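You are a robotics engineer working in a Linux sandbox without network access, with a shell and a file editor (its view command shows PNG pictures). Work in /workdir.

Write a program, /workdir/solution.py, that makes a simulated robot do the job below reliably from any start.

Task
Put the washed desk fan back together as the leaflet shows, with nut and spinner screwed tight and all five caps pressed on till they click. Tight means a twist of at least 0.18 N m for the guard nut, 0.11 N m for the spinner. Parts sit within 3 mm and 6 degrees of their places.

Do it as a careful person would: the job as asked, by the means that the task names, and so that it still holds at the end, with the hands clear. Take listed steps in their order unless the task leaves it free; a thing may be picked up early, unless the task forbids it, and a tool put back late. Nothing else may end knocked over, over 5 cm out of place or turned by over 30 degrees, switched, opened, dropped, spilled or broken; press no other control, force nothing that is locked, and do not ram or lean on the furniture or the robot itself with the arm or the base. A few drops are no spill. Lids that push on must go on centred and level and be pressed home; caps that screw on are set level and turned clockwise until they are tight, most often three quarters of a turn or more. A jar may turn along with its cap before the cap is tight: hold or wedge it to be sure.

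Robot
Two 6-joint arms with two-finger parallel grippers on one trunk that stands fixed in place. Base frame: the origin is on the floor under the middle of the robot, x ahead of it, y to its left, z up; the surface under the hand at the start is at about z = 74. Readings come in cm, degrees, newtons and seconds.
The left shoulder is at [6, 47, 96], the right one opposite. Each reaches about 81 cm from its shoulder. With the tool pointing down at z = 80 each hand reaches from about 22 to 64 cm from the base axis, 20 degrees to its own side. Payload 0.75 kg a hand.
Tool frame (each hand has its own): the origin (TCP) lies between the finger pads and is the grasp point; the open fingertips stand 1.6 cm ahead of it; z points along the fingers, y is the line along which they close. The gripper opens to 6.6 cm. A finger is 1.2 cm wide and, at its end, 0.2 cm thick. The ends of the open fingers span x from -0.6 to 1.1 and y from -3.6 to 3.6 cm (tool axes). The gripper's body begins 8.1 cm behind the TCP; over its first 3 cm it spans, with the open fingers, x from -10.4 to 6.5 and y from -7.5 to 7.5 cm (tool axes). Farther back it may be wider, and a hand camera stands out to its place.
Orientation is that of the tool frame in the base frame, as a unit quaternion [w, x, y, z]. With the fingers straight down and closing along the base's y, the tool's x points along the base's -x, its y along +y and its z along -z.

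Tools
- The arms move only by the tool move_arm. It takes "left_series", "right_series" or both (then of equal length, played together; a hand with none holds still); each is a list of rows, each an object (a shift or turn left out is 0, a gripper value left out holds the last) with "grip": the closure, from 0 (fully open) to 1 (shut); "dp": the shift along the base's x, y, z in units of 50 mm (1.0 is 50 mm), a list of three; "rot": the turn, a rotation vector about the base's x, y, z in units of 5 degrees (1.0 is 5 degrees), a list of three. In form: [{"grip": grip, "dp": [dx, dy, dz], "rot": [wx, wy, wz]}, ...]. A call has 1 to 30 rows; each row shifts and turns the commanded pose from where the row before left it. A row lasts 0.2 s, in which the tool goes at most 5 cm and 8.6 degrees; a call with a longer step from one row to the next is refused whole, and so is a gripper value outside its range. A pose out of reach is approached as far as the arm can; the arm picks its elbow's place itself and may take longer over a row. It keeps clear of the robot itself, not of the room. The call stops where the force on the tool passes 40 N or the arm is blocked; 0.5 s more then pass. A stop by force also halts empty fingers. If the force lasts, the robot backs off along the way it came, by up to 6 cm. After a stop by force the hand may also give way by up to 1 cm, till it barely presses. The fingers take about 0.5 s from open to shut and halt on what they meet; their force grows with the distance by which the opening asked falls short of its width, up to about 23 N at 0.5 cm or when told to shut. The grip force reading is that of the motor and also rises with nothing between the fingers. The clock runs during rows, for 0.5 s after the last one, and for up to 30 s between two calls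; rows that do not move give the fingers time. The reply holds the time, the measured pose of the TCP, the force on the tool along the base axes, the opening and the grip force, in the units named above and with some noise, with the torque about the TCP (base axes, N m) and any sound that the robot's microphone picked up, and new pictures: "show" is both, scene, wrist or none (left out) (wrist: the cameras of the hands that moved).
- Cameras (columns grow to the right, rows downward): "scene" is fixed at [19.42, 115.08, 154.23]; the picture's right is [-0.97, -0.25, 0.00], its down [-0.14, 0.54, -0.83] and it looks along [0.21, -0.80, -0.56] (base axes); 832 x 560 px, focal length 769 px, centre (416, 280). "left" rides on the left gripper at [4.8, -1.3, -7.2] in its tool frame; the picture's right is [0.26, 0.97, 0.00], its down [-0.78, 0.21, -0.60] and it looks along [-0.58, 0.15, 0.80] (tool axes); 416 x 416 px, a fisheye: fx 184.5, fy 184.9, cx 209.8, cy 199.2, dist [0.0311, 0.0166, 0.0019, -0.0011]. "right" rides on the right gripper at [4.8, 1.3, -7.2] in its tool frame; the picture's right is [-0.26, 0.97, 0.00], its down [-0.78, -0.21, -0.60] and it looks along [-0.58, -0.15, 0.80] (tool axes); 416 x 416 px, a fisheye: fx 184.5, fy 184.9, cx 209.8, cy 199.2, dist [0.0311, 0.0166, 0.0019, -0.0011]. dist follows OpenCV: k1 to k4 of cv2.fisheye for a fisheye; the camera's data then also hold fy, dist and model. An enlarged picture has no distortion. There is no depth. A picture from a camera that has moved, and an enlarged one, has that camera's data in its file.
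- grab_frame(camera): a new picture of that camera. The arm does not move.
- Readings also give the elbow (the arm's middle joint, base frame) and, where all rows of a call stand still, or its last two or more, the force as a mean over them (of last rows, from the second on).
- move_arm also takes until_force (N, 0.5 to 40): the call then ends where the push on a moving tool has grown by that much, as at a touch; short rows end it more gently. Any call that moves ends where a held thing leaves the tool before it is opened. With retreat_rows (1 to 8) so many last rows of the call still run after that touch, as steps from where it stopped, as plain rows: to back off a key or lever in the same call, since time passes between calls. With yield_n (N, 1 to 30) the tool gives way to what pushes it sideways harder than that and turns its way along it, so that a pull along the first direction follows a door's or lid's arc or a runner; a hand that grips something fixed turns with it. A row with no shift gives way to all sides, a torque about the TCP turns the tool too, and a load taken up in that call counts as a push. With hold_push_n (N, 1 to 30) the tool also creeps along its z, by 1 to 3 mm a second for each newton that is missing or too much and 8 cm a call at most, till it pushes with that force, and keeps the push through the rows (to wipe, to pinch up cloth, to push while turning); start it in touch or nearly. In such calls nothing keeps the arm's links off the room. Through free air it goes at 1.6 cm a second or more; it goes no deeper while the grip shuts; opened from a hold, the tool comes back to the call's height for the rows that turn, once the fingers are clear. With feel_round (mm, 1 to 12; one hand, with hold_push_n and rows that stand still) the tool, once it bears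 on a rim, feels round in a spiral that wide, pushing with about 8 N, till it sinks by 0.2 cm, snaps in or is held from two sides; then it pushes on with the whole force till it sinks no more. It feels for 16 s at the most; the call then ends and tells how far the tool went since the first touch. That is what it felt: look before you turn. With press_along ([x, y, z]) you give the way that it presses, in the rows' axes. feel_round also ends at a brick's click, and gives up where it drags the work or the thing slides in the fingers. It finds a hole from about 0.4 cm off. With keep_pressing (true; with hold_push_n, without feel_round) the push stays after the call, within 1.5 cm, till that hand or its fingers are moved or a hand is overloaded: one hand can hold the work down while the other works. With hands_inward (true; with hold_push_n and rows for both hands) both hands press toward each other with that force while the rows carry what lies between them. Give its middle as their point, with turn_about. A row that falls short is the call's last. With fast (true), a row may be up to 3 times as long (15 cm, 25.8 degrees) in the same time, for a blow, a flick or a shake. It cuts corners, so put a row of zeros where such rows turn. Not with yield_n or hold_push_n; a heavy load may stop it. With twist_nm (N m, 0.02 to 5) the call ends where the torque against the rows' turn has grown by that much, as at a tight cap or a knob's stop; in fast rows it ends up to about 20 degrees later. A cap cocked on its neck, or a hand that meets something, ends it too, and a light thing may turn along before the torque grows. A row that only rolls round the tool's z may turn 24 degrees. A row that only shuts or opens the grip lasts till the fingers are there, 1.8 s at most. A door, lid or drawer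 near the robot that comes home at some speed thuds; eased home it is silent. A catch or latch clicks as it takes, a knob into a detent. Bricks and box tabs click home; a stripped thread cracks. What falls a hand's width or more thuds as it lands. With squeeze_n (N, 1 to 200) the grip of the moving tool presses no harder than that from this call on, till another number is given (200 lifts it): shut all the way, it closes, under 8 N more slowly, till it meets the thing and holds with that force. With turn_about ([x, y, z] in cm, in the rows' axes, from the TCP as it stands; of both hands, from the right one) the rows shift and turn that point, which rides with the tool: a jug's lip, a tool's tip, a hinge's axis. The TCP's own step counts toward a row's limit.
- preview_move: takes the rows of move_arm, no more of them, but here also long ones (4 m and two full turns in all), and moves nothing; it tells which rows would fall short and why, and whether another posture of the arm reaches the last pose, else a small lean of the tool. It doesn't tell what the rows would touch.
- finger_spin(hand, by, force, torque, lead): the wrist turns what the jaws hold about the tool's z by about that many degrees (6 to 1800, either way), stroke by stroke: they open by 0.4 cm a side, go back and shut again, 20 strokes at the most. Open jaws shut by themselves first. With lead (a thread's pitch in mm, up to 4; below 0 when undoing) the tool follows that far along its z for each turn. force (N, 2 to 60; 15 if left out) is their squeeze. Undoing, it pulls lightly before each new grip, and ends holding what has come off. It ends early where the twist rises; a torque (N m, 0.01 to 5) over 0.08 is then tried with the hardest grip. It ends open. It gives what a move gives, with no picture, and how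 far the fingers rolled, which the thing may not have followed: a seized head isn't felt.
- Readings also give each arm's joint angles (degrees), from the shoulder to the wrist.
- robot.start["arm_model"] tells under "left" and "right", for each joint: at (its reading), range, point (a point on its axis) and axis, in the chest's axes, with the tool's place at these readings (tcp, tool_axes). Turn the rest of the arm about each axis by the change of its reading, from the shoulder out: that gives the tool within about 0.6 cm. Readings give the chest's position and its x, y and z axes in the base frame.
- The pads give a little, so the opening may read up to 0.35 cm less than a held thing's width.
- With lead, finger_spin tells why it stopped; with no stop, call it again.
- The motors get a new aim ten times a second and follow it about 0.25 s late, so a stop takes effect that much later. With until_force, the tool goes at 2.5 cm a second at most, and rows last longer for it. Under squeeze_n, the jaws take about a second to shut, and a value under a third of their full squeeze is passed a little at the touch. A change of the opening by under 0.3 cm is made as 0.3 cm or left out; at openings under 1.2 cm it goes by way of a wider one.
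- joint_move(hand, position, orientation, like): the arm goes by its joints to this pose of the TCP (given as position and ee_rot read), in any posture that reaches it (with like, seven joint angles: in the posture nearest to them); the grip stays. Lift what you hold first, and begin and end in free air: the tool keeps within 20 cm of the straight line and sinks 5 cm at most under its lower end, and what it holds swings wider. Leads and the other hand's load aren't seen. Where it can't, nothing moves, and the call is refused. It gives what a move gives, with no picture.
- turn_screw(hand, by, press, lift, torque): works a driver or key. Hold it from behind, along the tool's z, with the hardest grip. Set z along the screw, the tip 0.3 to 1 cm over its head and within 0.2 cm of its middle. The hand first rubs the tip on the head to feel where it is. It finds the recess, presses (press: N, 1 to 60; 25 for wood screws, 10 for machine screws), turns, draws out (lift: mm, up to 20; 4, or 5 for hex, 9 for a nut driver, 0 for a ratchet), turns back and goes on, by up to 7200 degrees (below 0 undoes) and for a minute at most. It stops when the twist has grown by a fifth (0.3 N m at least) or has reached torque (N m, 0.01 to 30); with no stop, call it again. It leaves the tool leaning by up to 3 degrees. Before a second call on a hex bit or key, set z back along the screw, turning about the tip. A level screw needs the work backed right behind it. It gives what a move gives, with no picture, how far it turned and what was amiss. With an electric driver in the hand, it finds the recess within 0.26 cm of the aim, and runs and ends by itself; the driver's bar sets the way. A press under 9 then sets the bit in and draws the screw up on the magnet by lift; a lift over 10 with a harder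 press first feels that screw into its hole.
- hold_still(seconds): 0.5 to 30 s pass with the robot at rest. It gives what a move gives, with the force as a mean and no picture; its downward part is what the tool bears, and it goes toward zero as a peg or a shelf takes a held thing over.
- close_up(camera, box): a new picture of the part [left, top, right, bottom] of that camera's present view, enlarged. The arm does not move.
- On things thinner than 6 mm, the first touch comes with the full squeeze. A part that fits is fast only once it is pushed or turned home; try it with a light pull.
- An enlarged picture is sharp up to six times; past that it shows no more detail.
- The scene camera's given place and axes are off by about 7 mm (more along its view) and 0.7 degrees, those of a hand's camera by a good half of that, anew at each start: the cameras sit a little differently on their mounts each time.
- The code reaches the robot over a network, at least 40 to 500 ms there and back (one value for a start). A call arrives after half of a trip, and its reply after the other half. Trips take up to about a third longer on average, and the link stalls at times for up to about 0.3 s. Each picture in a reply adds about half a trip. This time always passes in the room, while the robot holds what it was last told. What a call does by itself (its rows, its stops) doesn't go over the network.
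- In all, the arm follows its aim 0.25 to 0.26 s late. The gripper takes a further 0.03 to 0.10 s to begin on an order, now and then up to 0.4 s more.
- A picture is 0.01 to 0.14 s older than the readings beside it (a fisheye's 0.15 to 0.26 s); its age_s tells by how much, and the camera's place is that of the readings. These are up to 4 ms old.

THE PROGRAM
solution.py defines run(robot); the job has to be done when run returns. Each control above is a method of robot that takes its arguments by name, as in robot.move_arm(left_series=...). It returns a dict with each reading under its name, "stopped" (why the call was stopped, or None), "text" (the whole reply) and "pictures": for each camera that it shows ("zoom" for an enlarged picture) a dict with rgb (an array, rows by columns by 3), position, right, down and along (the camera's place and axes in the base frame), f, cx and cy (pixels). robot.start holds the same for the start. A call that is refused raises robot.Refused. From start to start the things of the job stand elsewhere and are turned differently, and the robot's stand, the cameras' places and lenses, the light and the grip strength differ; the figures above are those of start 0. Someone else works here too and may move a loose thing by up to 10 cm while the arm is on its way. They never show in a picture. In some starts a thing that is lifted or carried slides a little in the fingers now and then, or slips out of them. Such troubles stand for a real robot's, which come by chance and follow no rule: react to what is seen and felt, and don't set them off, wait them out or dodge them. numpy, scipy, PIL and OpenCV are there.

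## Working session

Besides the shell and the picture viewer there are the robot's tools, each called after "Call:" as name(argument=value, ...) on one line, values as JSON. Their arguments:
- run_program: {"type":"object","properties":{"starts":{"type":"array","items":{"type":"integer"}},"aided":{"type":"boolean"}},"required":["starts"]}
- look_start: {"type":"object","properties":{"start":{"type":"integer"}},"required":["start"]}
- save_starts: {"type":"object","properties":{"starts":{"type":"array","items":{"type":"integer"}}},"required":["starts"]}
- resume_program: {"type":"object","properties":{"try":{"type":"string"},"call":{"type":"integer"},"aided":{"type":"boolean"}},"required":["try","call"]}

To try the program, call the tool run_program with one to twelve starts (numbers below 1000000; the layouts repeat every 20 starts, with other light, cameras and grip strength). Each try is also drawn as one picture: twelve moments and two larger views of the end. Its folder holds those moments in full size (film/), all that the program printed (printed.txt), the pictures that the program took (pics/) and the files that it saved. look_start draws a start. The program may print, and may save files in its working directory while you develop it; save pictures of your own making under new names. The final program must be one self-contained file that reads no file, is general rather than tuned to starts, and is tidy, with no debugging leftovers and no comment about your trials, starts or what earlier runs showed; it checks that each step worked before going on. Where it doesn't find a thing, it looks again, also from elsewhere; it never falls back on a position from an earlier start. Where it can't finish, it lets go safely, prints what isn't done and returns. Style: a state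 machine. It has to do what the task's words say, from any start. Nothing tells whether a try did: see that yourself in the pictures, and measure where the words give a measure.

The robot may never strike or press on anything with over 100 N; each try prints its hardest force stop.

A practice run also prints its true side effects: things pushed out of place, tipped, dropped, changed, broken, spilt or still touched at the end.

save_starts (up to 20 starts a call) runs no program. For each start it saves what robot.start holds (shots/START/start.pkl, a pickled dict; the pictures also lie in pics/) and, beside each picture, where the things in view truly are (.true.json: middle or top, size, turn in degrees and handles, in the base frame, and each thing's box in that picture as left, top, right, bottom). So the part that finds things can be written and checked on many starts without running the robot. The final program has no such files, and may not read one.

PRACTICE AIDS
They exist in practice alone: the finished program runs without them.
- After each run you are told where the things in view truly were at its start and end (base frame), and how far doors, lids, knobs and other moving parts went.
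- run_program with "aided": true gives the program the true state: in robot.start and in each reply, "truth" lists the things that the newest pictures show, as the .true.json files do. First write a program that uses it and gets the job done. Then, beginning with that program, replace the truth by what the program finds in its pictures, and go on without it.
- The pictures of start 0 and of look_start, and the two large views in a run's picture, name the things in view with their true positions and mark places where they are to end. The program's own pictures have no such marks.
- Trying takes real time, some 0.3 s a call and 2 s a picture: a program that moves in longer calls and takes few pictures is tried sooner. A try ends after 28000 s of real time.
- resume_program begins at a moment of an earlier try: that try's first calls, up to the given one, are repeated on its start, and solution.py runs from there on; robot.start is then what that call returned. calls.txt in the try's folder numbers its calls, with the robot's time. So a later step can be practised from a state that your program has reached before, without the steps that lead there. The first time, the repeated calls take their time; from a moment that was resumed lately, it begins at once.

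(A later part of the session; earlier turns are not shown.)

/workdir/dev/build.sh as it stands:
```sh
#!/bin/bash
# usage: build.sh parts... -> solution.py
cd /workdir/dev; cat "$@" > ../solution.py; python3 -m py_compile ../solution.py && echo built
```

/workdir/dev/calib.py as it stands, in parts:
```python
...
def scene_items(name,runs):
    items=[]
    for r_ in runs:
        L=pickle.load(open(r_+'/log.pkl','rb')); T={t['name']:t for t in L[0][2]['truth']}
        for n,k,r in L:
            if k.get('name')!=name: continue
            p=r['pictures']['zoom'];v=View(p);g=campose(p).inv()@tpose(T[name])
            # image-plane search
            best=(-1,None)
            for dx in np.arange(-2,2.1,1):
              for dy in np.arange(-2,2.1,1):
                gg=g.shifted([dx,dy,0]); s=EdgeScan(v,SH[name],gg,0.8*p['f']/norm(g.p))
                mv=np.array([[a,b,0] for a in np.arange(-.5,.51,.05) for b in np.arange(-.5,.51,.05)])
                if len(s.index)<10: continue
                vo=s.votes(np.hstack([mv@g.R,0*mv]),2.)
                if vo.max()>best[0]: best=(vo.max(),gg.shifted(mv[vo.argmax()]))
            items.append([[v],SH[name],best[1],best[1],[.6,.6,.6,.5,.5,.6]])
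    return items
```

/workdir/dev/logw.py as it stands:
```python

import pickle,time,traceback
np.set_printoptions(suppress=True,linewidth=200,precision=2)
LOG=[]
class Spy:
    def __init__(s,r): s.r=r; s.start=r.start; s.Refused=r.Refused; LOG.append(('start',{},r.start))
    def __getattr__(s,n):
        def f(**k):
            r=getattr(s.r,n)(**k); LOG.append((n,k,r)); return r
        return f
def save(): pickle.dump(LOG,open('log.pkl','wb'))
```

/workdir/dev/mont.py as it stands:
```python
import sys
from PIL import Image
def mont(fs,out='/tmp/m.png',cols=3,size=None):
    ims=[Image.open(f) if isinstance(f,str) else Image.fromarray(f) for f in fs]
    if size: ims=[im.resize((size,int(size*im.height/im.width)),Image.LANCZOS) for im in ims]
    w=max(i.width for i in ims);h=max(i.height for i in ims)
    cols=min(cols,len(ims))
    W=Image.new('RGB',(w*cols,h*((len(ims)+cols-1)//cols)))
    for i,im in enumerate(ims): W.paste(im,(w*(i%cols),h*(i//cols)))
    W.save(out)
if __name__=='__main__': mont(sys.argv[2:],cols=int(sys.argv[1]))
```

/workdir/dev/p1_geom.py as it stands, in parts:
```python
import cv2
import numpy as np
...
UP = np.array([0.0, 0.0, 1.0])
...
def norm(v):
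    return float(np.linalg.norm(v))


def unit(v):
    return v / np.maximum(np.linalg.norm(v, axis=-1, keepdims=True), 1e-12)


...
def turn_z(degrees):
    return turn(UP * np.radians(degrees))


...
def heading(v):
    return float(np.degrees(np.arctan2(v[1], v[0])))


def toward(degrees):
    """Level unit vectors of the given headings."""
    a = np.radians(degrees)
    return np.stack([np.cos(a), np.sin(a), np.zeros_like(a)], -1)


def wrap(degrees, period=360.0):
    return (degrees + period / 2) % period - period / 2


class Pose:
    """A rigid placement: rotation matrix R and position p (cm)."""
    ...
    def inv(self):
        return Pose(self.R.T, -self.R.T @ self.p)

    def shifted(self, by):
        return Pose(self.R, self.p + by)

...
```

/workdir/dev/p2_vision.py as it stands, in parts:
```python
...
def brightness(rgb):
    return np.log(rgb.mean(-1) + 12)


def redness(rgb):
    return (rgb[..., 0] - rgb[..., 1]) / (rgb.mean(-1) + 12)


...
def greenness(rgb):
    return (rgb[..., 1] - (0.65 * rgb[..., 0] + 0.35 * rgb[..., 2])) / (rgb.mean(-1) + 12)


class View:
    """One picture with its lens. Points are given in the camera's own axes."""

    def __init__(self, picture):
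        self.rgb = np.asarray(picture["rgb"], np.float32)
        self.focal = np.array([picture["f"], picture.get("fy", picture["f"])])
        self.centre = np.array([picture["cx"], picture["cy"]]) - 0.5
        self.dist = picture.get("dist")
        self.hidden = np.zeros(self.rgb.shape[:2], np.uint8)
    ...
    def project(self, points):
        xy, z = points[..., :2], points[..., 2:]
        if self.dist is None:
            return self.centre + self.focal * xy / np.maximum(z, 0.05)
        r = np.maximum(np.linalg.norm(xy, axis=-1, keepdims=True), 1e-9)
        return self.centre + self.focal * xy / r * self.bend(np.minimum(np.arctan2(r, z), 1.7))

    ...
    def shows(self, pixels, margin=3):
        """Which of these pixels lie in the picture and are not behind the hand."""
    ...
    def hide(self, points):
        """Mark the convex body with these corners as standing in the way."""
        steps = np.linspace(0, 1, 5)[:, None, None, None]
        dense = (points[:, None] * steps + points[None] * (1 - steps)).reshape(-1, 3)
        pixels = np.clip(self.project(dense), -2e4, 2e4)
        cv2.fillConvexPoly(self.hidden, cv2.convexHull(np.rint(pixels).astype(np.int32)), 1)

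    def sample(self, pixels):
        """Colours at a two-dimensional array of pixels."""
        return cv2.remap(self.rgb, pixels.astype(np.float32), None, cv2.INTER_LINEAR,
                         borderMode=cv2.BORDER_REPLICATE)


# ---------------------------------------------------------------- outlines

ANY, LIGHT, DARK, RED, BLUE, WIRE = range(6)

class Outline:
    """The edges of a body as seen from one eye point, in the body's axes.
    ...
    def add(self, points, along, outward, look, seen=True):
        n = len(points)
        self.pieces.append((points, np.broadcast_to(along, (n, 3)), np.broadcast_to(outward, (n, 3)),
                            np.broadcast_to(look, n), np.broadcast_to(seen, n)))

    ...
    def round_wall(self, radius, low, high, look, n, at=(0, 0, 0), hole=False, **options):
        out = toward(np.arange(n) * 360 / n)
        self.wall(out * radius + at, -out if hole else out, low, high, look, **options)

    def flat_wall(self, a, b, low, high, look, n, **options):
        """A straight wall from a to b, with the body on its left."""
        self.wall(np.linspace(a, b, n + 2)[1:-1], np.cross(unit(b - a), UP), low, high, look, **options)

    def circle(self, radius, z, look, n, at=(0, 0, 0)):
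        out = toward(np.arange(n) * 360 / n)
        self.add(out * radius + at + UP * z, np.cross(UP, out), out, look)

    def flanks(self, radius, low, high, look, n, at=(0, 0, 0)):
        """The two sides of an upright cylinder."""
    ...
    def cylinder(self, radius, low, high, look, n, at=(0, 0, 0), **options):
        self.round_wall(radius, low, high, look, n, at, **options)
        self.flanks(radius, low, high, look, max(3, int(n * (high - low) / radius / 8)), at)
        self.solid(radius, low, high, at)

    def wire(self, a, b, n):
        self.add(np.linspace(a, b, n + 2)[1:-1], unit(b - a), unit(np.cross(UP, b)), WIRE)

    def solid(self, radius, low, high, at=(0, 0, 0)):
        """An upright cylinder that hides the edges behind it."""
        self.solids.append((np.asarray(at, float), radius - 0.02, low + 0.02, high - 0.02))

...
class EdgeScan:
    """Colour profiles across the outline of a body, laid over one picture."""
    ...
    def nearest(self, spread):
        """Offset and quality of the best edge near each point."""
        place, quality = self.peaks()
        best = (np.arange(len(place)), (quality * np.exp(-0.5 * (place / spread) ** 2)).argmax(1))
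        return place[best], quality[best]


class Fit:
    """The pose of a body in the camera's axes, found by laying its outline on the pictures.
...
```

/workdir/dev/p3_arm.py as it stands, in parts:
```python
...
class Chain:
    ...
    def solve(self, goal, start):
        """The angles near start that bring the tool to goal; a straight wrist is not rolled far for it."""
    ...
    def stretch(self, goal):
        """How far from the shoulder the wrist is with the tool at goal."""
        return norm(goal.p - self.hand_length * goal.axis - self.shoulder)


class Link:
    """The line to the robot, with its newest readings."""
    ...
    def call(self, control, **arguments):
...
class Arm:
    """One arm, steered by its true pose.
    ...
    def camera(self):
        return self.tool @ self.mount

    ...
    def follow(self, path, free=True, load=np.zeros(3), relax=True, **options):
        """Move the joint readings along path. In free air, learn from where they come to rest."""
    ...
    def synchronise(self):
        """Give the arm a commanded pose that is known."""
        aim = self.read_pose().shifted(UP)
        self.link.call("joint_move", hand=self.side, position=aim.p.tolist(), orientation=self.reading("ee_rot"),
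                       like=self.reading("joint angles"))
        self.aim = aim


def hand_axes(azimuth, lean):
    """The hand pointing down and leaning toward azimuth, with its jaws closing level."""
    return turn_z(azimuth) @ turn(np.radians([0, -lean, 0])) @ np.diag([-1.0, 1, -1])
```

```bash
cd /workdir
cat > dev/p4_parts.py <<'E'


# ---------------------------------------------------------------- the hand and the fan's parts
# Lengths are in cm. A part's origin is the middle of its underside.

TABLE, TRAY_FLOOR = 74.0, 0.36
PINS = toward(45.0 + 90 * np.arange(4)) * 9.8
SPOKES = toward(np.arange(28) * 360 / 28)


def box(xs, ys, zs):
    return np.array([[x, y, z] for x in xs for y in ys for z in zs], float)


def hand_pieces(opening):
    """Convex pieces of the hand in the tool's axes, the two fingers first."""
    h = opening / 2
    blade = np.vstack([box((-0.14, 0.82), (h, h + 0.26), [1.6]), box((-2.3, 2.1), (h, h + 2.8), [-4.5])])
    carriage = box((-2.8, 2.8), (h, h + 2.8), (-4.5, -8))
    mirror = np.array([1, -1, 1])
    return [blade, blade * mirror, carriage, carriage * mirror, box((-2.9, 2.9), (-7.5, 7.5), (-8, -11)),
            box((2.9, 6.5), (-3, 3), (-7, -11)), box((-11.5, -2.9), (-3, 3), (-10, -14.5))]


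def fingers_outline(opening, eye):
    o, h = Outline(eye), opening / 2
    for side in (np.array([1, 1, 1]), np.array([1, -1, 1])):
        for a, b, outward, n in (((0.82, h + 0.26, 1.6), (1.435, h + 1.52, -1.4), (0, 1, 1), 14),
                                 ((0.82, h, 1.6), (-0.14, h, 1.6), (0, 0, 1), 8),
                                 ((-0.14, h, 1.6), (-1.2, h + 0.29, -1.4), (-1, -1, 0), 14)):
            o.add(np.linspace(a, b, n + 2)[1:-1] * side, unit(np.subtract(b, a)) * side, outward * side, DARK)
    return o


def add_square(o, half, low, high, look, n, hole=False):
    corners = toward(45.0 + (-90 if hole else 90) * np.arange(5)) * half * np.sqrt(2)
    for a, b in zip(corners, corners[1:]):
        o.flat_wall(a, b, low, high, look, n)


def motor_outline(eye):
    o = Outline(eye)
    o.round_wall(7.2, 0.1, 0.85, ANY, 60)
    o.round_wall(0.8, 1.88, 2.08, BLUE, 16, at=(0, -5.2, 0))
    o.cylinder(3.59, 6.5, 9.87, ANY, 60)
    add_square(o, 1.69, 10.0, 10.2, DARK, 16)
    o.cylinder(1.445, 10.2, 11.55, ANY, 40)
    o.circle(0.7, 12.1, LIGHT, 20)
    o.flanks(0.4, 12.1, 15.85, ANY, 20)
    o.solid(0.4, 12.1, 16)
    o.circle(0.4, 15.85, ANY, 16)
    o.circle(0.29, 16, ANY, 16)
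    return o


def rear_guard_outline(eye):
    o = Outline(eye)
    o.round_wall(8.9, 3.2, 3.6, LIGHT, 112, seen=abs(wrap(np.arange(112) * 360 / 112 - 45, 90)) > 8)
    o.round_wall(8.3, 3.2, 3.6, LIGHT, 112, hole=True)
    o.round_wall(3.6, 0, 0.35, LIGHT, 64)
    add_square(o, 1.78, 0, 0.35, LIGHT, 12, hole=True)
    for pin in PINS:
        out = unit(pin)
        across = np.cross(UP, out) * 0.87
        tab = [out * 9 - across, out * 10.68 - across, out * 10.68 + across, out * 9 + across]
        for a, b in zip(tab, tab[1:]):
            o.flat_wall(a, b, 3.2, 3.6, LIGHT, 6)
        o.cylinder(0.3, 3.6, 4.86, ANY, 10, at=pin)
    for out in SPOKES:
        knee = out * 7.21 + UP * 0.76
        o.wire(out * 3.6 + UP * 0.28, knee, 3)
        o.wire(knee, out * 8.59 + UP * 3.46, 2)
    return o


def front_guard_outline(eye):
    o = Outline(eye)
    o.round_wall(8.9, 0, 0.4, LIGHT, 112, seen=abs(wrap(np.arange(112) * 360 / 112 - 45, 90)) > 6)
    o.round_wall(8.3, 0, 0.4, LIGHT, 112, hole=True)
    o.cylinder(2.4, 3.4, 3.7, LIGHT, 56)
    o.cylinder(1.6, 3.7, 4.58, ANY, 40)
    for pin in PINS:
        o.round_wall(0.9, 0, 0.4, LIGHT, 20, at=pin, seen=abs(wrap(np.arange(20) * 18 - heading(pin))) < 130)
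        o.round_wall(0.385, 0, 0.4, LIGHT, 10, at=pin, hole=True)
    for out in SPOKES:
        knee = out * 7.39 + UP * 2.75
        o.wire(out * 2.4 + UP * 3.59, knee, 4)
        o.wire(knee, out * 8.7 + UP * 0.38, 2)
    return o


def nut_outline(eye):
    o = Outline(eye)
    o.round_wall(2.57, 0, 1.36, ANY, 90)
    o.flanks(2.57, 0, 1.36, ANY, 5)
    o.round_wall(1.48, 0, 1.36, ANY, 60, hole=True)
    return o


def rotor_outline(eye):
    o = Outline(eye)
    o.cylinder(1.7, 0, 2.65, ANY, 60)
    o.circle(1.5, 2.8, ANY, 50)
    o.circle(0.43, 2.8, DARK, 30)
    return o


def spinner_outline(eye):
    o = Outline(eye)
    o.cylinder(1.4, 0, 1.5, ANY, 80)
    return o


def locking_cap_outline(eye):
    o = Outline(eye)
    o.cylinder(0.85, 0, 1.33, RED, 60)
    o.circle(0.65, 1.5, ANY, 40)
    return o


def centre_cap_outline(eye):
    o = Outline(eye)
    o.cylinder(2.1, 0, 1.2, BLUE, 90)
    o.circle(1.92, 1.38, ANY, 60)
    return o


class Part:
    """A kind of part: its outline and its overall size."""

    def __init__(self, name, outline, radius, height):
        self.name, self.outline, self.radius, self.height = name, outline, radius, height
        rim = toward(np.arange(12) * 30.0) * radius * 1.04
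        self.hull = np.vstack([rim, rim + UP * height])


MOTOR = Part("motor", motor_outline, 4.0, 16.0)
REAR_GUARD = Part("rear guard", rear_guard_outline, 10.7, 5.0)
NUT = Part("guard nut", nut_outline, 2.6, 1.36)
ROTOR = Part("rotor", rotor_outline, 1.7, 2.8)
SPINNER = Part("spinner", spinner_outline, 1.4, 1.6)
FRONT_GUARD = Part("front guard", front_guard_outline, 10.7, 4.7)
LOCKING_CAP = Part("locking cap", locking_cap_outline, 0.85, 1.5)
CENTRE_CAP = Part("centre cap", centre_cap_outline, 2.1, 1.38)
E
cat > dev/p5_eye.py <<'E'


# ---------------------------------------------------------------- looking

class Eye:
    """The camera on one hand."""

    def __init__(self, arm):
        self.arm, self.link = arm, arm.link
        self.lens = View(self.link.readings["pictures"][arm.side])
        fingers = Fit([self.lens], partial(fingers_outline, arm.opening), arm.mount.inv(), [0.4] * 3 + [0.3] * 3)
        if fingers.share > 0.4:
            arm.mount = fingers.pose.inv()

    def view(self, picture):
        view = View(picture)
        for piece in hand_pieces(self.arm.opening)[:5]:
            view.hide(self.arm.mount.inv()(piece))
        return view

    def wide(self):
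        return self.view(self.link.call("grab_frame", camera=self.arm.side)["pictures"][self.arm.side])

    def close(self, points, margin=0.15):
        """An enlarged picture that takes in these points of the room."""
        pixels = self.lens.project(self.arm.camera.inv()(points))
        size = len(self.lens.rgb)
        low, high = np.clip(pixels.min(0), 0, size), np.clip(pixels.max(0), 0, size)
        half = np.clip((high - low).max() * (0.5 + margin), size / 12, size / 2)
        middle = np.clip((low + high) / 2, half, size - half)
        corners = [int(round(x)) for x in (*(middle - half), *(middle + half))]
        return self.view(self.link.call("close_up", camera=self.arm.side, box=corners)["pictures"]["zoom"])

    def viewpoint(self, point, distance, swing=0.0, lean=10.0):
        """A pose of the hand from which the camera sees point past the fingers."""
        chain = self.arm.chain
        outward = heading(point - chain.shoulder)
        axes = hand_axes(outward + swing, lean)
        pose = Pose(axes, point - axes @ (self.arm.mount.p + distance * unit(np.array([-0.2, 0, 1]))))
        while chain.stretch(pose) > 53:
            pose = pose.shifted(-toward(outward))
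        return pose
E
sed -i 's/^import cv2$/from functools import partial\n\nimport cv2/' dev/p1_geom.py
cat > /tmp/x2.py <<'E'
def go(a,goal,**k):
    q0=a.q; q1=a.chain.solve(goal,q0+a.offset)-a.offset
    n=int(max(abs(q1-q0)*[1.6,1.6,1,1,1,1])/6)+1
    return a.follow(list(np.linspace(q0,q1,n+1)[1:]),**k)
def run(robot):
    link=Link(Spy(robot))
    try:
        arms={s:Arm(link,s) for s in('left','right')}; eyes={s:Eye(a) for s,a in arms.items()}
        T={t['name']:t for t in robot.start['truth']}
        for a in arms.values(): a.synchronise()
        park=lambda a:go(a,Pose(hand_axes(0,0),a.chain.shoulder+[32,0,6]))
        park(arms['right'])
        for s,sg,gname,part in(('left',-1,'rear guard',REAR_GUARD),('right',1,'front guard',FRONT_GUARD)):
            a,e=arms[s],eyes[s]
            go(a,Pose(hand_axes(sg*35,0),a.chain.shoulder+toward(sg*38.)*48+UP*3)); e.wide(); LOG[-1][1]['name']='survey'
            T.update({t['name']:t for t in link.readings['truth']})
            for name,P,views in((gname,part,((24,0,0),(24,35,25),(22,-35,20))),('fan motor',MOTOR,((24,-30,15),(22,0,35),(24,30,20)))):
                c=np.array(T[name]['centre'],float)
                for d,sw,le in views:
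                    go(a,e.viewpoint(c,d,sw,le)); e.wide(); LOG[-1][1]['name']=name
                    e.close(P.hull+c-UP*P.height/2,.25); LOG[-1][1]['name']=name
            park(a)
    finally: save()
E
dev/build.sh p1_geom.py p2_vision.py p3_arm.py p4_parts.py p5_eye.py logw.py /tmp/x2.py
```

```text
built
```

Call:
run_program(starts=[22,31,36,37], aided=true)

```text
start 22: the program ran to its end; ended at 61 s after 45 calls; force stops 0; side effects: none; picture: runs/010_start22/film.png
truly, at the start (base frame, cm): fan motor middle [54.9, -3.3, 82.0], turned -86.0 degrees; rear guard middle [59.4, 18.9, 76.9], turned -91.0 degrees; fan rotor middle [42.5, 25.0, 75.8], turned -91.0 degrees; front guard middle [62.4, -29.8, 76.7], turned -88.0 degrees; guard nut middle [44.3, 12.6, 75.1], turned -91.0 degrees; spinner middle [48.1, -23.8, 75.2], turned -88.0 degrees; centre cap middle [41.7, -25.1, 75.1], turned -88.0 degrees; locking cap middle [48.5, -31.8, 75.1], turned -88.0 degrees; locking cap middle [48.7, -37.8, 75.1], turned -88.0 degrees; locking cap middle [42.5, -32.1, 75.1], turned -88.0 degrees; locking cap middle [42.7, -38.1, 75.1], turned -88.0 degrees; guard tray middle [55.0, -32.1, 74.7], turned -88.0 degrees; rotor tray middle [51.9, 21.5, 74.7], turned -91.0 degrees
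truly, at the end (base frame, cm): fan motor middle [54.9, -3.3, 82.0], turned -86.0 degrees; rear guard middle [59.4, 18.9, 76.9], turned -91.0 degrees; fan rotor middle [42.5, 25.0, 75.8], turned -91.0 degrees; front guard middle [62.4, -29.8, 76.7], turned -88.0 degrees; guard nut middle [44.3, 12.6, 75.1], turned -91.0 degrees; spinner middle [48.1, -23.8, 75.2], turned -88.0 degrees; centre cap middle [41.7, -25.1, 75.1], turned -88.0 degrees; locking cap middle [48.5, -31.8, 75.1], turned -88.0 degrees; locking cap middle [48.7, -37.8, 75.1], turned -88.0 degrees; locking cap middle [42.5, -32.1, 75.1], turned -88.0 degrees; locking cap middle [42.7, -38.1, 75.1], turned -88.0 degrees; guard tray middle [55.0, -32.1, 74.7], turned -88.0 degrees; rotor tray middle [51.9, 21.5, 74.7], turned -91.0 degrees; polish tin middle [45.0, -80.0, 75.6], turned -90.0 degrees; steel wool box middle [54.0, -79.0, 76.0], turned -93.0 degrees

start 31: the program ran to its end; ended at 64 s after 45 calls; force stops 0; side effects: none; picture: runs/010_start31/film.png
truly, at the start (base frame, cm): fan motor middle [54.8, 0.1, 82.0], turned -90.0 degrees; rear guard middle [59.6, 24.9, 76.9], turned -91.0 degrees; fan rotor middle [42.7, 31.0, 75.8], turned -91.0 degrees; front guard middle [62.3, -25.9, 76.7], turned -93.0 degrees; guard nut middle [44.5, 18.6, 75.1], turned -91.0 degrees; spinner middle [48.7, -18.7, 75.2], turned -93.0 degrees; centre cap middle [42.2, -19.3, 75.1], turned -93.0 degrees; locking cap middle [48.2, -26.6, 75.1], turned -93.0 degrees; locking cap middle [47.9, -32.6, 75.1], turned -93.0 degrees; locking cap middle [42.3, -26.3, 75.1], turned -93.0 degrees; locking cap middle [41.9, -32.3, 75.1], turned -93.0 degrees; rotor tray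 middle [52.1, 27.5, 74.7], turned -91.0 degrees; guard tray middle [54.7, -27.5, 74.7], turned -93.0 degrees
truly, at the end (base frame, cm): fan motor middle [54.8, 0.1, 82.0], turned -90.0 degrees; rear guard middle [59.6, 24.9, 76.9], turned -91.0 degrees; fan rotor middle [42.7, 31.0, 75.8], turned -91.0 degrees; front guard middle [62.3, -25.9, 76.7], turned -93.0 degrees; guard nut middle [44.5, 18.6, 75.1], turned -91.0 degrees; spinner middle [48.7, -18.7, 75.2], turned -93.0 degrees; centre cap middle [42.2, -19.3, 75.1], turned -93.0 degrees; locking cap middle [48.2, -26.6, 75.1], turned -93.0 degrees; locking cap middle [47.9, -32.6, 75.1], turned -93.0 degrees; locking cap middle [42.3, -26.3, 75.1], turned -93.0 degrees; locking cap middle [41.9, -32.3, 75.1], turned -93.0 degrees; rotor tray middle [52.1, 27.5, 74.7], turned -91.0 degrees; guard tray middle [54.7, -27.5, 74.7], turned -93.0 degrees; polish tin middle [45.0, -75.0, 75.6], turned -90.0 degrees; steel wool box middle [54.0, -74.0, 76.0], turned -93.0 degrees; soap box middle [63.0, -74.0, 75.7], turned -86.0 degrees

start 36: the program ran to its end; ended at 73 s after 45 calls; force stops 0; side effects: none; picture: runs/010_start36/film.png
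truly, at the start (base frame, cm): fan motor middle [52.5, 10.8, 82.0], turned -104.0 degrees; rear guard middle [62.5, 34.4, 76.9], turned -91.0 degrees; fan rotor middle [45.6, 40.5, 75.8], turned -91.0 degrees; front guard middle [59.6, -15.7, 76.7], turned -89.0 degrees; guard nut middle [47.4, 28.1, 75.1], turned -91.0 degrees; spinner middle [45.5, -9.5, 75.2], turned -89.0 degrees; centre cap middle [39.0, -10.6, 75.1], turned -89.0 degrees; locking cap middle [45.6, -17.5, 75.1], turned -89.0 degrees; locking cap middle [45.8, -23.5, 75.1], turned -89.0 degrees; locking cap middle [39.6, -17.6, 75.1], turned -89.0 degrees; locking cap middle [39.8, -23.6, 75.1], turned -89.0 degrees; guard tray middle [52.2, -17.9, 74.7], turned -89.0 degrees
truly, at the end (base frame, cm): fan motor middle [52.5, 10.8, 82.0], turned -104.0 degrees; rear guard middle [62.5, 34.4, 76.9], turned -91.0 degrees; fan rotor middle [45.6, 40.5, 75.8], turned -91.0 degrees; front guard middle [59.6, -15.7, 76.7], turned -89.0 degrees; guard nut middle [47.4, 28.1, 75.1], turned -91.0 degrees; spinner middle [45.5, -9.5, 75.2], turned -89.0 degrees; centre cap middle [39.0, -10.6, 75.1], turned -89.0 degrees; locking cap middle [45.6, -17.5, 75.1], turned -89.0 degrees; locking cap middle [45.8, -23.5, 75.1], turned -89.0 degrees; locking cap middle [39.6, -17.6, 75.1], turned -89.0 degrees; locking cap middle [39.8, -23.6, 75.1], turned -89.0 degrees; polish tin middle [45.0, -65.0, 75.6], turned -90.0 degrees; rotor tray middle [55.1, 37.0, 74.7], turned -91.0 degrees; steel wool box middle [54.0, -64.0, 76.0], turned -93.0 degrees; soap box middle [63.0, -64.0, 75.7], turned -86.0 degrees; guard tray middle [52.2, -17.9, 74.7], turned -89.0 degrees
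truly, parts that move: brown carton left bottom flap turns from 90 (shut) to 0 (open) degrees: 0 at the start, 0 to 0 on the way, 0 at the end

start 37: the program ran to its end; ended at 60 s after 45 calls; force stops 0; side effects: none; picture: runs/010_start37/film.png
truly, at the start (base frame, cm): fan motor middle [44.7, -10.0, 82.0], turned -112.0 degrees; rear guard middle [50.8, 14.7, 76.9], turned -90.0 degrees; fan rotor middle [33.8, 20.4, 75.8], turned -90.0 degrees; front guard middle [50.7, -34.3, 76.7], turned -94.0 degrees; guard nut middle [35.9, 8.1, 75.1], turned -90.0 degrees; spinner middle [37.2, -26.9, 75.2], turned -94.0 degrees; centre cap middle [30.7, -27.5, 75.1], turned -94.0 degrees; locking cap middle [36.7, -34.9, 75.1], turned -94.0 degrees; locking cap middle [36.3, -40.9, 75.1], turned -94.0 degrees; locking cap middle [30.7, -34.5, 75.1], turned -94.0 degrees; locking cap middle [30.3, -40.5, 75.1], turned -94.0 degrees; rotor tray middle [43.3, 17.2, 74.7], turned -90.0 degrees; guard tray middle [43.1, -35.8, 74.7], turned -94.0 degrees
truly, at the end (base frame, cm): fan motor middle [44.7, -10.0, 82.0], turned -112.0 degrees; rear guard middle [50.8, 14.7, 76.9], turned -90.0 degrees; fan rotor middle [33.8, 20.4, 75.8], turned -90.0 degrees; front guard middle [50.7, -34.3, 76.7], turned -94.0 degrees; guard nut middle [35.9, 8.1, 75.1], turned -90.0 degrees; spinner middle [37.2, -26.9, 75.2], turned -94.0 degrees; centre cap middle [30.7, -27.5, 75.1], turned -94.0 degrees; locking cap middle [36.7, -34.9, 75.1], turned -94.0 degrees; locking cap middle [36.3, -40.9, 75.1], turned -94.0 degrees; locking cap middle [30.7, -34.5, 75.1], turned -94.0 degrees; locking cap middle [30.3, -40.5, 75.1], turned -94.0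 degrees; guard tray middle [43.1, -35.8, 74.7], turned -94.0 degrees; rotor tray middle [43.3, 17.2, 74.7], turned -90.0 degrees; orange cloth middle [66.3, -67.0, 76.6], its own corners [[73.7, -70.7, 74.3], [65.4, -62.3, 74.3], [56.6, -61.5, 74.3], [66.2, -79.4, 74.3]], 28% lying open
```

```bash
cd /workdir; cat > dev/lib.py <<'E'
import sys,pickle,glob,os,time
for f in sorted(glob.glob('/workdir/dev/p[1-9]_*.py')): exec(compile(open(f).read(),f,'exec'))
sys.path.insert(0,'/workdir/dev')
from mont import mont
np.set_printoptions(suppress=True,linewidth=200,precision=2)
def draw(view,items=(),scale=2,text=None):
    im=cv2.resize(view.rgb.clip(0,255).astype(np.uint8),None,fx=scale,fy=scale,interpolation=cv2.INTER_CUBIC)
    cs,_=cv2.findContours(cv2.resize(view.hidden,None,fx=scale,fy=scale),cv2.RETR_LIST,cv2.CHAIN_APPROX_NONE); cv2.drawContours(im,cs,-1,(255,255,0),1)
    for shape,pose in items:
        s=EdgeScan(view,shape,pose,3); 
        if not len(s.pixels): continue
        o,q=s.nearest(1.)
        for u,a,b in zip(s.pixels,o,q):
            cv2.circle(im,tuple(int(x) for x in np.rint(((u+.5)*scale-.5)*8)),8 if scale>1 else 5,(0,255,0) if abs(a)<1 and b>.2 else (255,0,255),-1,cv2.LINE_AA,3)
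    if text: cv2.putText(im,text,(3,16),0,.5,(0,0,0),3); cv2.putText(im,text,(3,16),0,.5,(255,255,255),1)
    return im
PT={'fan motor':MOTOR,'rear guard':REAR_GUARD,'front guard':FRONT_GUARD,'guard nut':NUT,'spinner':SPINNER,'centre cap':CENTRE_CAP,'locking cap':LOCKING_CAP,'fan rotor':ROTOR}
def tpose(t):
    p=np.array([t['centre'][0],t['centre'][1],74. if t['name']=='fan motor' else 74.36])
    return Pose(turn_z(t['yaw']),p)
class Dummy: pass
def load(run):
    L=pickle.load(open(run+'/log.pkl','rb')); r=Dummy(); r.start=L[0][2]; link=Link(r)
    arms={s:Arm(link,s) for s in('left','right')}; eyes={s:Eye(a) for s,a in arms.items()}
    return L,link,arms,eyes
E
cat > /tmp/a.py <<'E'
exec(open('/workdir/dev/lib.py').read())
ims=[]
for run in sorted(glob.glob('runs/010_*')):
    L,link,arms,eyes=load(run)
    for n,k,r in L:
        link.readings.update(r)
        if n=='grab_frame' and (k['name']=='survey' or (run[-2:]=='36' and k['name']=='fan motor' and len(ims)<10)): ims.append(draw(eyes[k['camera']].view(r['pictures'][k['camera']]),scale=1))
mont(ims[:12],cols=4)
E
python3 /tmp/a.py
```

```text
(no output)
```

View /tmp/m.png

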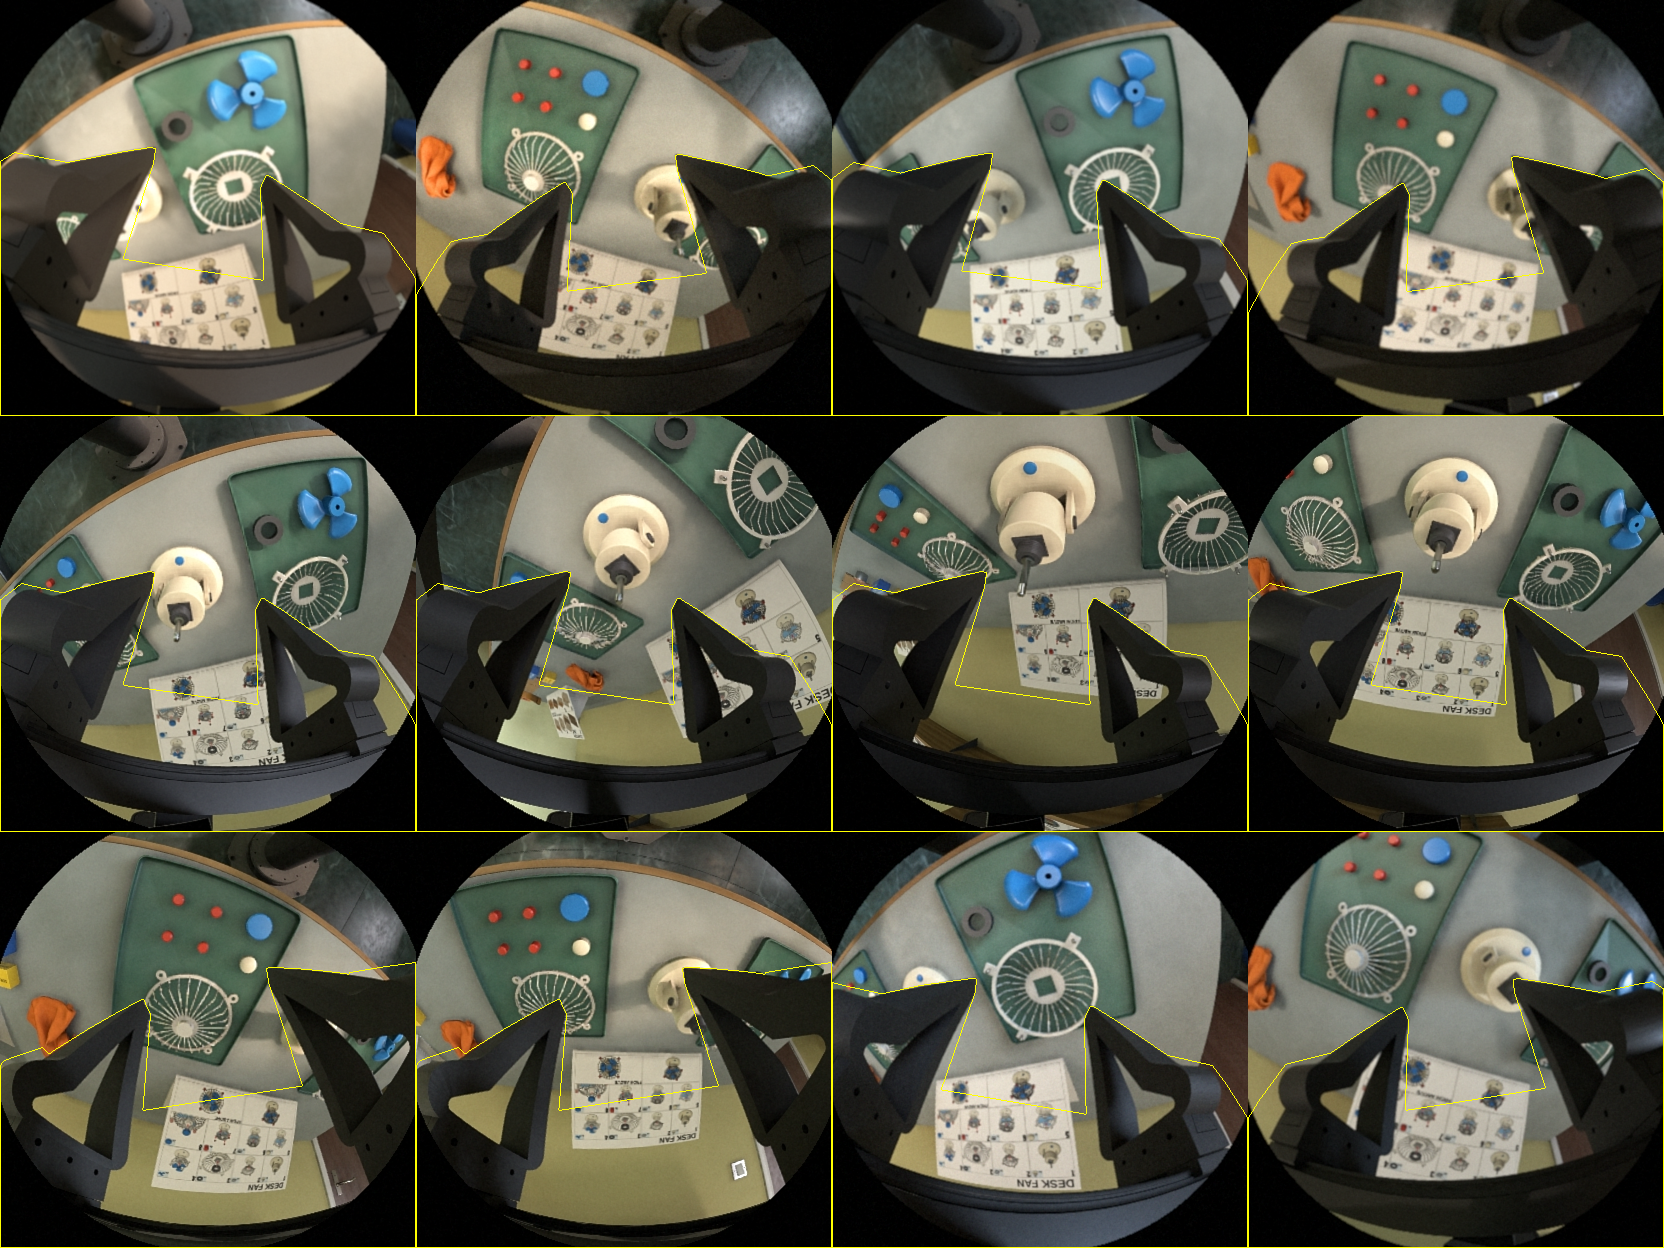

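```bash
cd /workdir; python3 - <<'E'
import re
p='dev/p4_parts.py'; s=open(p).read()
s=s[:s.index('class Part:')]+'''class Part:
    """A kind of part: its outline, its overall size, and how it stands out when seen from above.

    The cue is high in the band of radii inner, and low in outer, at the height level.
    """

    def __init__(self, name, outline, radius, height, cue, level, inner, outer, square=False):
        self.name, self.outline, self.radius, self.height = name, outline, radius, height
        self.cue, self.level, self.inner, self.outer, self.square = cue, level, inner, outer, square
        rim = toward(np.arange(12) * 30.0) * radius * 1.04
        self.hull = np.vstack([rim, rim + UP * height])


MOTOR = Part("motor", motor_outline, 4.0, 16.0, darkness, 10.5, (0, 1.7), (2.6, 3.5), square=True)
REAR_GUARD = Part("rear guard", rear_guard_outline, 10.7, 5.0, wiriness, 3.0, (0, 9.2), (10, 12), square=True)
NUT = Part("guard nut", nut_outline, 2.6, 1.36, dullness, 1.0, (1.6, 2.5), (3.2, 4.0))
ROTOR = Part("rotor", rotor_outline, 1.7, 2.8, blueness, 1.2, (0, 7.0), (7.0, 9.0))
SPINNER = Part("spinner", spinner_outline, 1.4, 1.6, brightness, 0.9, (0, 1.4), (2.0, 2.8))
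FRONT_GUARD = Part("front guard", front_guard_outline, 10.7, 4.7, wiriness, 0.8, (0, 9.2), (10, 12), square=True)
LOCKING_CAP = Part("locking cap", locking_cap_outline, 0.85, 1.5, redness, 0.8, (0, 0.9), (1.5, 2.3))
CENTRE_CAP = Part("centre cap", centre_cap_outline, 2.1, 1.38, blueness, 0.8, (0, 2.1), (2.6, 3.6))
'''
open(p,'w').write(s)
p='dev/p2_vision.py'; s=open(p).read()
s=s.replace('''class View:''','''def darkness(rgb):
    return -brightness(rgb)


def dullness(rgb):
    """High for what is dark and has no colour."""
    return 0.5 * darkness(rgb) - 3 * abs(greenness(rgb)) - abs(redness(rgb))


def wiriness(rgb):
    """High on thin light lines in a picture."""
    return cv2.morphologyEx(brightness(rgb), cv2.MORPH_TOPHAT, np.ones((5, 5), np.uint8))


class View:''',1)
s=s.replace('''

# ---------------------------------------------------------------- outlines''','''

class Plan:
    """A picture laid out as seen from above, true to scale at one height."""

    CELL = 0.25
    PLACES = np.stack(np.meshgrid(np.arange(12, 82, CELL), np.arange(-62, 62, CELL), [0.0], indexing="ij"), -1)[:, :, 0]

    def __init__(self, view, camera, height):
        pixels = view.project(camera.inv()(self.PLACES + UP * height))
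        self.rgb, self.seen = view.sample(pixels), view.shows(pixels)

    def mean_around(self, values, band):
        """The mean of values in a band of radii around each cell, and how much of that band is seen."""
        n = int(band[1] / self.CELL)
        radius = np.hypot(*np.mgrid[-n:n + 1, -n:n + 1]) * self.CELL
        kernel = np.float32((radius >= band[0]) & (radius <= band[1]))
        total, seen = (cv2.filter2D(np.float32(x), -1, kernel / kernel.sum(), borderType=cv2.BORDER_CONSTANT)
                       for x in (values * self.seen, self.seen))
        return total / np.maximum(seen, 1e-3), seen

    def spots(self, cue, inner, outer):
        """Places where the cue is higher in the band inner than in outer, the clearest first."""
        values = cue(self.rgb)
        (inside, seen), (around, seen_around) = (self.mean_around(values, band) for band in (inner, outer))
        score = (inside - around) * (seen > 0.7) * (seen_around > 0.55)
        peak = (score == ndimage.maximum_filter(score, 2 * int(outer[1] / self.CELL))) & (score > 0.03)
        order = np.argsort(-score[peak])
        return self.PLACES[peak][order], score[peak][order]


# ---------------------------------------------------------------- outlines''',1)
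open(p,'w').write(s)
E
sed -i 's/hand_pieces(self.arm.opening)\[:5\]/hand_pieces(self.arm.opening)[:4]/' dev/p5_eye.py
cat > /tmp/a.py <<'E'
exec(open('/workdir/dev/lib.py').read())
ims=[]
for run in sorted(glob.glob('runs/010_*')):
    L,link,arms,eyes=load(run)
    for n,k,r in L:
        link.readings.update(r)
        if n=='grab_frame' and (k['name']=='survey' or k['name']=='fan motor'):
            s=k['camera'];v=eyes[s].view(r['pictures'][s]);o=f"{run[-2:]} {s} {k['name'][:5]} "
            for t in r['truth']:
                if t['name'] not in PT or (k['name']!='survey' and t['name']!='fan motor'): continue
                P=PT[t['name']];pl=Plan(v,arms[s].camera,74.3+P.level);sp,sc=pl.spots(P.cue,P.inner,P.outer)
                d=np.linalg.norm(sp[:,:2]-t['centre'][:2],axis=1)
                if len(d) and d.min()<4: i=np.flatnonzero(d<max(d.min()+.01,2))[0]; o+=f"| {t['name'][-7:]} #{i} d{d[i]:.1f} s{sc[i]:.2f}/{np.r_[sc,0][1]:.2f} "
                else: o+=f"| {t['name'][-7:]} - "
            print(o)
E
OMP_NUM_THREADS=1 python3 /tmp/a.py
```

```text
22 left surve | n motor - | r guard #0 d1.8 s0.13/0.00 | n rotor #0 d0.6 s0.37/0.23 | t guard - | ard nut #0 d1.4 s0.70/0.35 | spinner - | tre cap - | ing cap - | ing cap - | ing cap - | ing cap - 
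22 left fan m | n motor #0 d0.8 s0.72/0.59 
22 left fan m | n motor #0 d0.2 s0.68/0.54 
22 left fan m | n motor - 
22 right surve | n motor #0 d1.2 s1.01/0.89 | r guard - | n rotor - | t guard #0 d2.5 s0.16/0.00 | ard nut - | spinner #0 d1.5 s0.76/0.63 | tre cap #0 d2.0 s0.67/0.30 | ing cap #0 d2.6 s1.24/1.23 | ing cap #1 d3.5 s1.23/1.23 | ing cap #3 d2.7 s1.07/1.23 | ing cap #2 d3.6 s1.09/1.23 
22 right fan m | n motor #0 d1.2 s0.67/0.57 
22 right fan m | n motor #0 d0.6 s1.03/0.75 
22 right fan m | n motor #0 d0.9 s1.20/1.06 
31 left surve | n motor #0 d1.5 s0.84/0.60 | r guard #0 d1.9 s0.11/0.00 | n rotor #0 d2.7 s0.38/0.16 | t guard - | ard nut #0 d2.0 s0.61/0.39 | spinner - | tre cap #6 d4.0 s0.12/0.44 | ing cap - | ing cap - | ing cap - | ing cap - 
31 left fan m | n motor #1 d1.7 s0.80/0.80 
31 left fan m | n motor #0 d0.6 s0.90/0.54 
31 left fan m | n motor #0 d1.5 s0.83/0.53 
31 right surve | n motor #9 d0.4 s0.36/0.66 | r guard - | n rotor - | t guard #0 d1.6 s0.13/0.00 | ard nut - | spinner #0 d1.1 s0.75/0.45 | tre cap #0 d0.9 s0.70/0.34 | ing cap #0 d1.0 s1.13/1.10 | ing cap #1 d1.2 s1.10/1.10 | ing cap #2 d0.9 s1.02/1.10 | ing cap #3 d1.1 s1.01/1.10 
31 right fan m | n motor - 
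31 right fan m | n motor #0 d0.4 s0.88/0.67 
31 right fan m | n motor #0 d0.4 s1.07/0.94 
36 left surve | n motor #0 d1.0 s0.86/0.72 | r guard #0 d1.5 s0.18/0.00 | n rotor #0 d1.0 s0.40/0.23 | t guard - | ard nut #0 d1.3 s0.82/0.43 | spinner #58 d2.4 s0.15/0.55 | tre cap #0 d1.9 s0.62/0.50 | ing cap - | ing cap - | ing cap #0 d2.4 s0.99/0.24 | ing cap - 
36 left fan m | n motor #1 d0.3 s0.87/0.87 
36 left fan m | n motor #0 d0.5 s0.76/0.58 
36 left fan m | n motor #0 d1.0 s0.92/0.71 
36 right surve | n motor - | r guard - | n rotor - | t guard #0 d1.0 s0.22/0.00 | ard nut - | spinner #0 d0.0 s0.84/0.58 | tre cap #0 d0.3 s0.57/0.39 | ing cap #0 d0.3 s1.15/1.13 | ing cap #1 d0.4 s1.13/1.13 | ing cap #3 d0.4 s1.04/1.13 | ing cap #2 d0.6 s1.06/1.13 
36 right fan m | n motor #0 d1.8 s0.68/0.59 
36 right fan m | n motor #0 d1.6 s0.79/0.69 
36 right fan m | n motor #0 d1.6 s0.90/0.72 
37 left surve | n motor - | r guard #0 d1.7 s0.17/0.00 | n rotor #0 d2.7 s0.42/0.16 | t guard - | ard nut #0 d2.1 s0.58/0.31 | spinner - | tre cap - | ing cap - | ing cap - | ing cap - | ing cap - 
37 left fan m | n motor #1 d2.8 s0.65/0.65 
37 left fan m | n motor #2 d1.8 s0.60/0.60 
37 left fan m | n motor #0 d0.8 s0.74/0.51 
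37 right surve | n motor #0 d0.6 s0.84/0.71 | r guard - | n rotor - | t guard #0 d2.3 s0.16/0.00 | ard nut #0 d2.3 s0.57/0.54 | spinner #2 d1.7 s0.60/0.68 | tre cap #0 d2.3 s0.60/0.32 | ing cap #1 d2.2 s0.87/0.87 | ing cap #0 d2.5 s0.87/0.87 | ing cap #2 d2.3 s0.78/0.87 | ing cap - 
37 right fan m | n motor #0 d1.1 s0.90/0.57 
37 right fan m | n motor #0 d0.7 s0.88/0.83 
37 right fan m | n motor #1 d0.6 s0.96/0.96 
```

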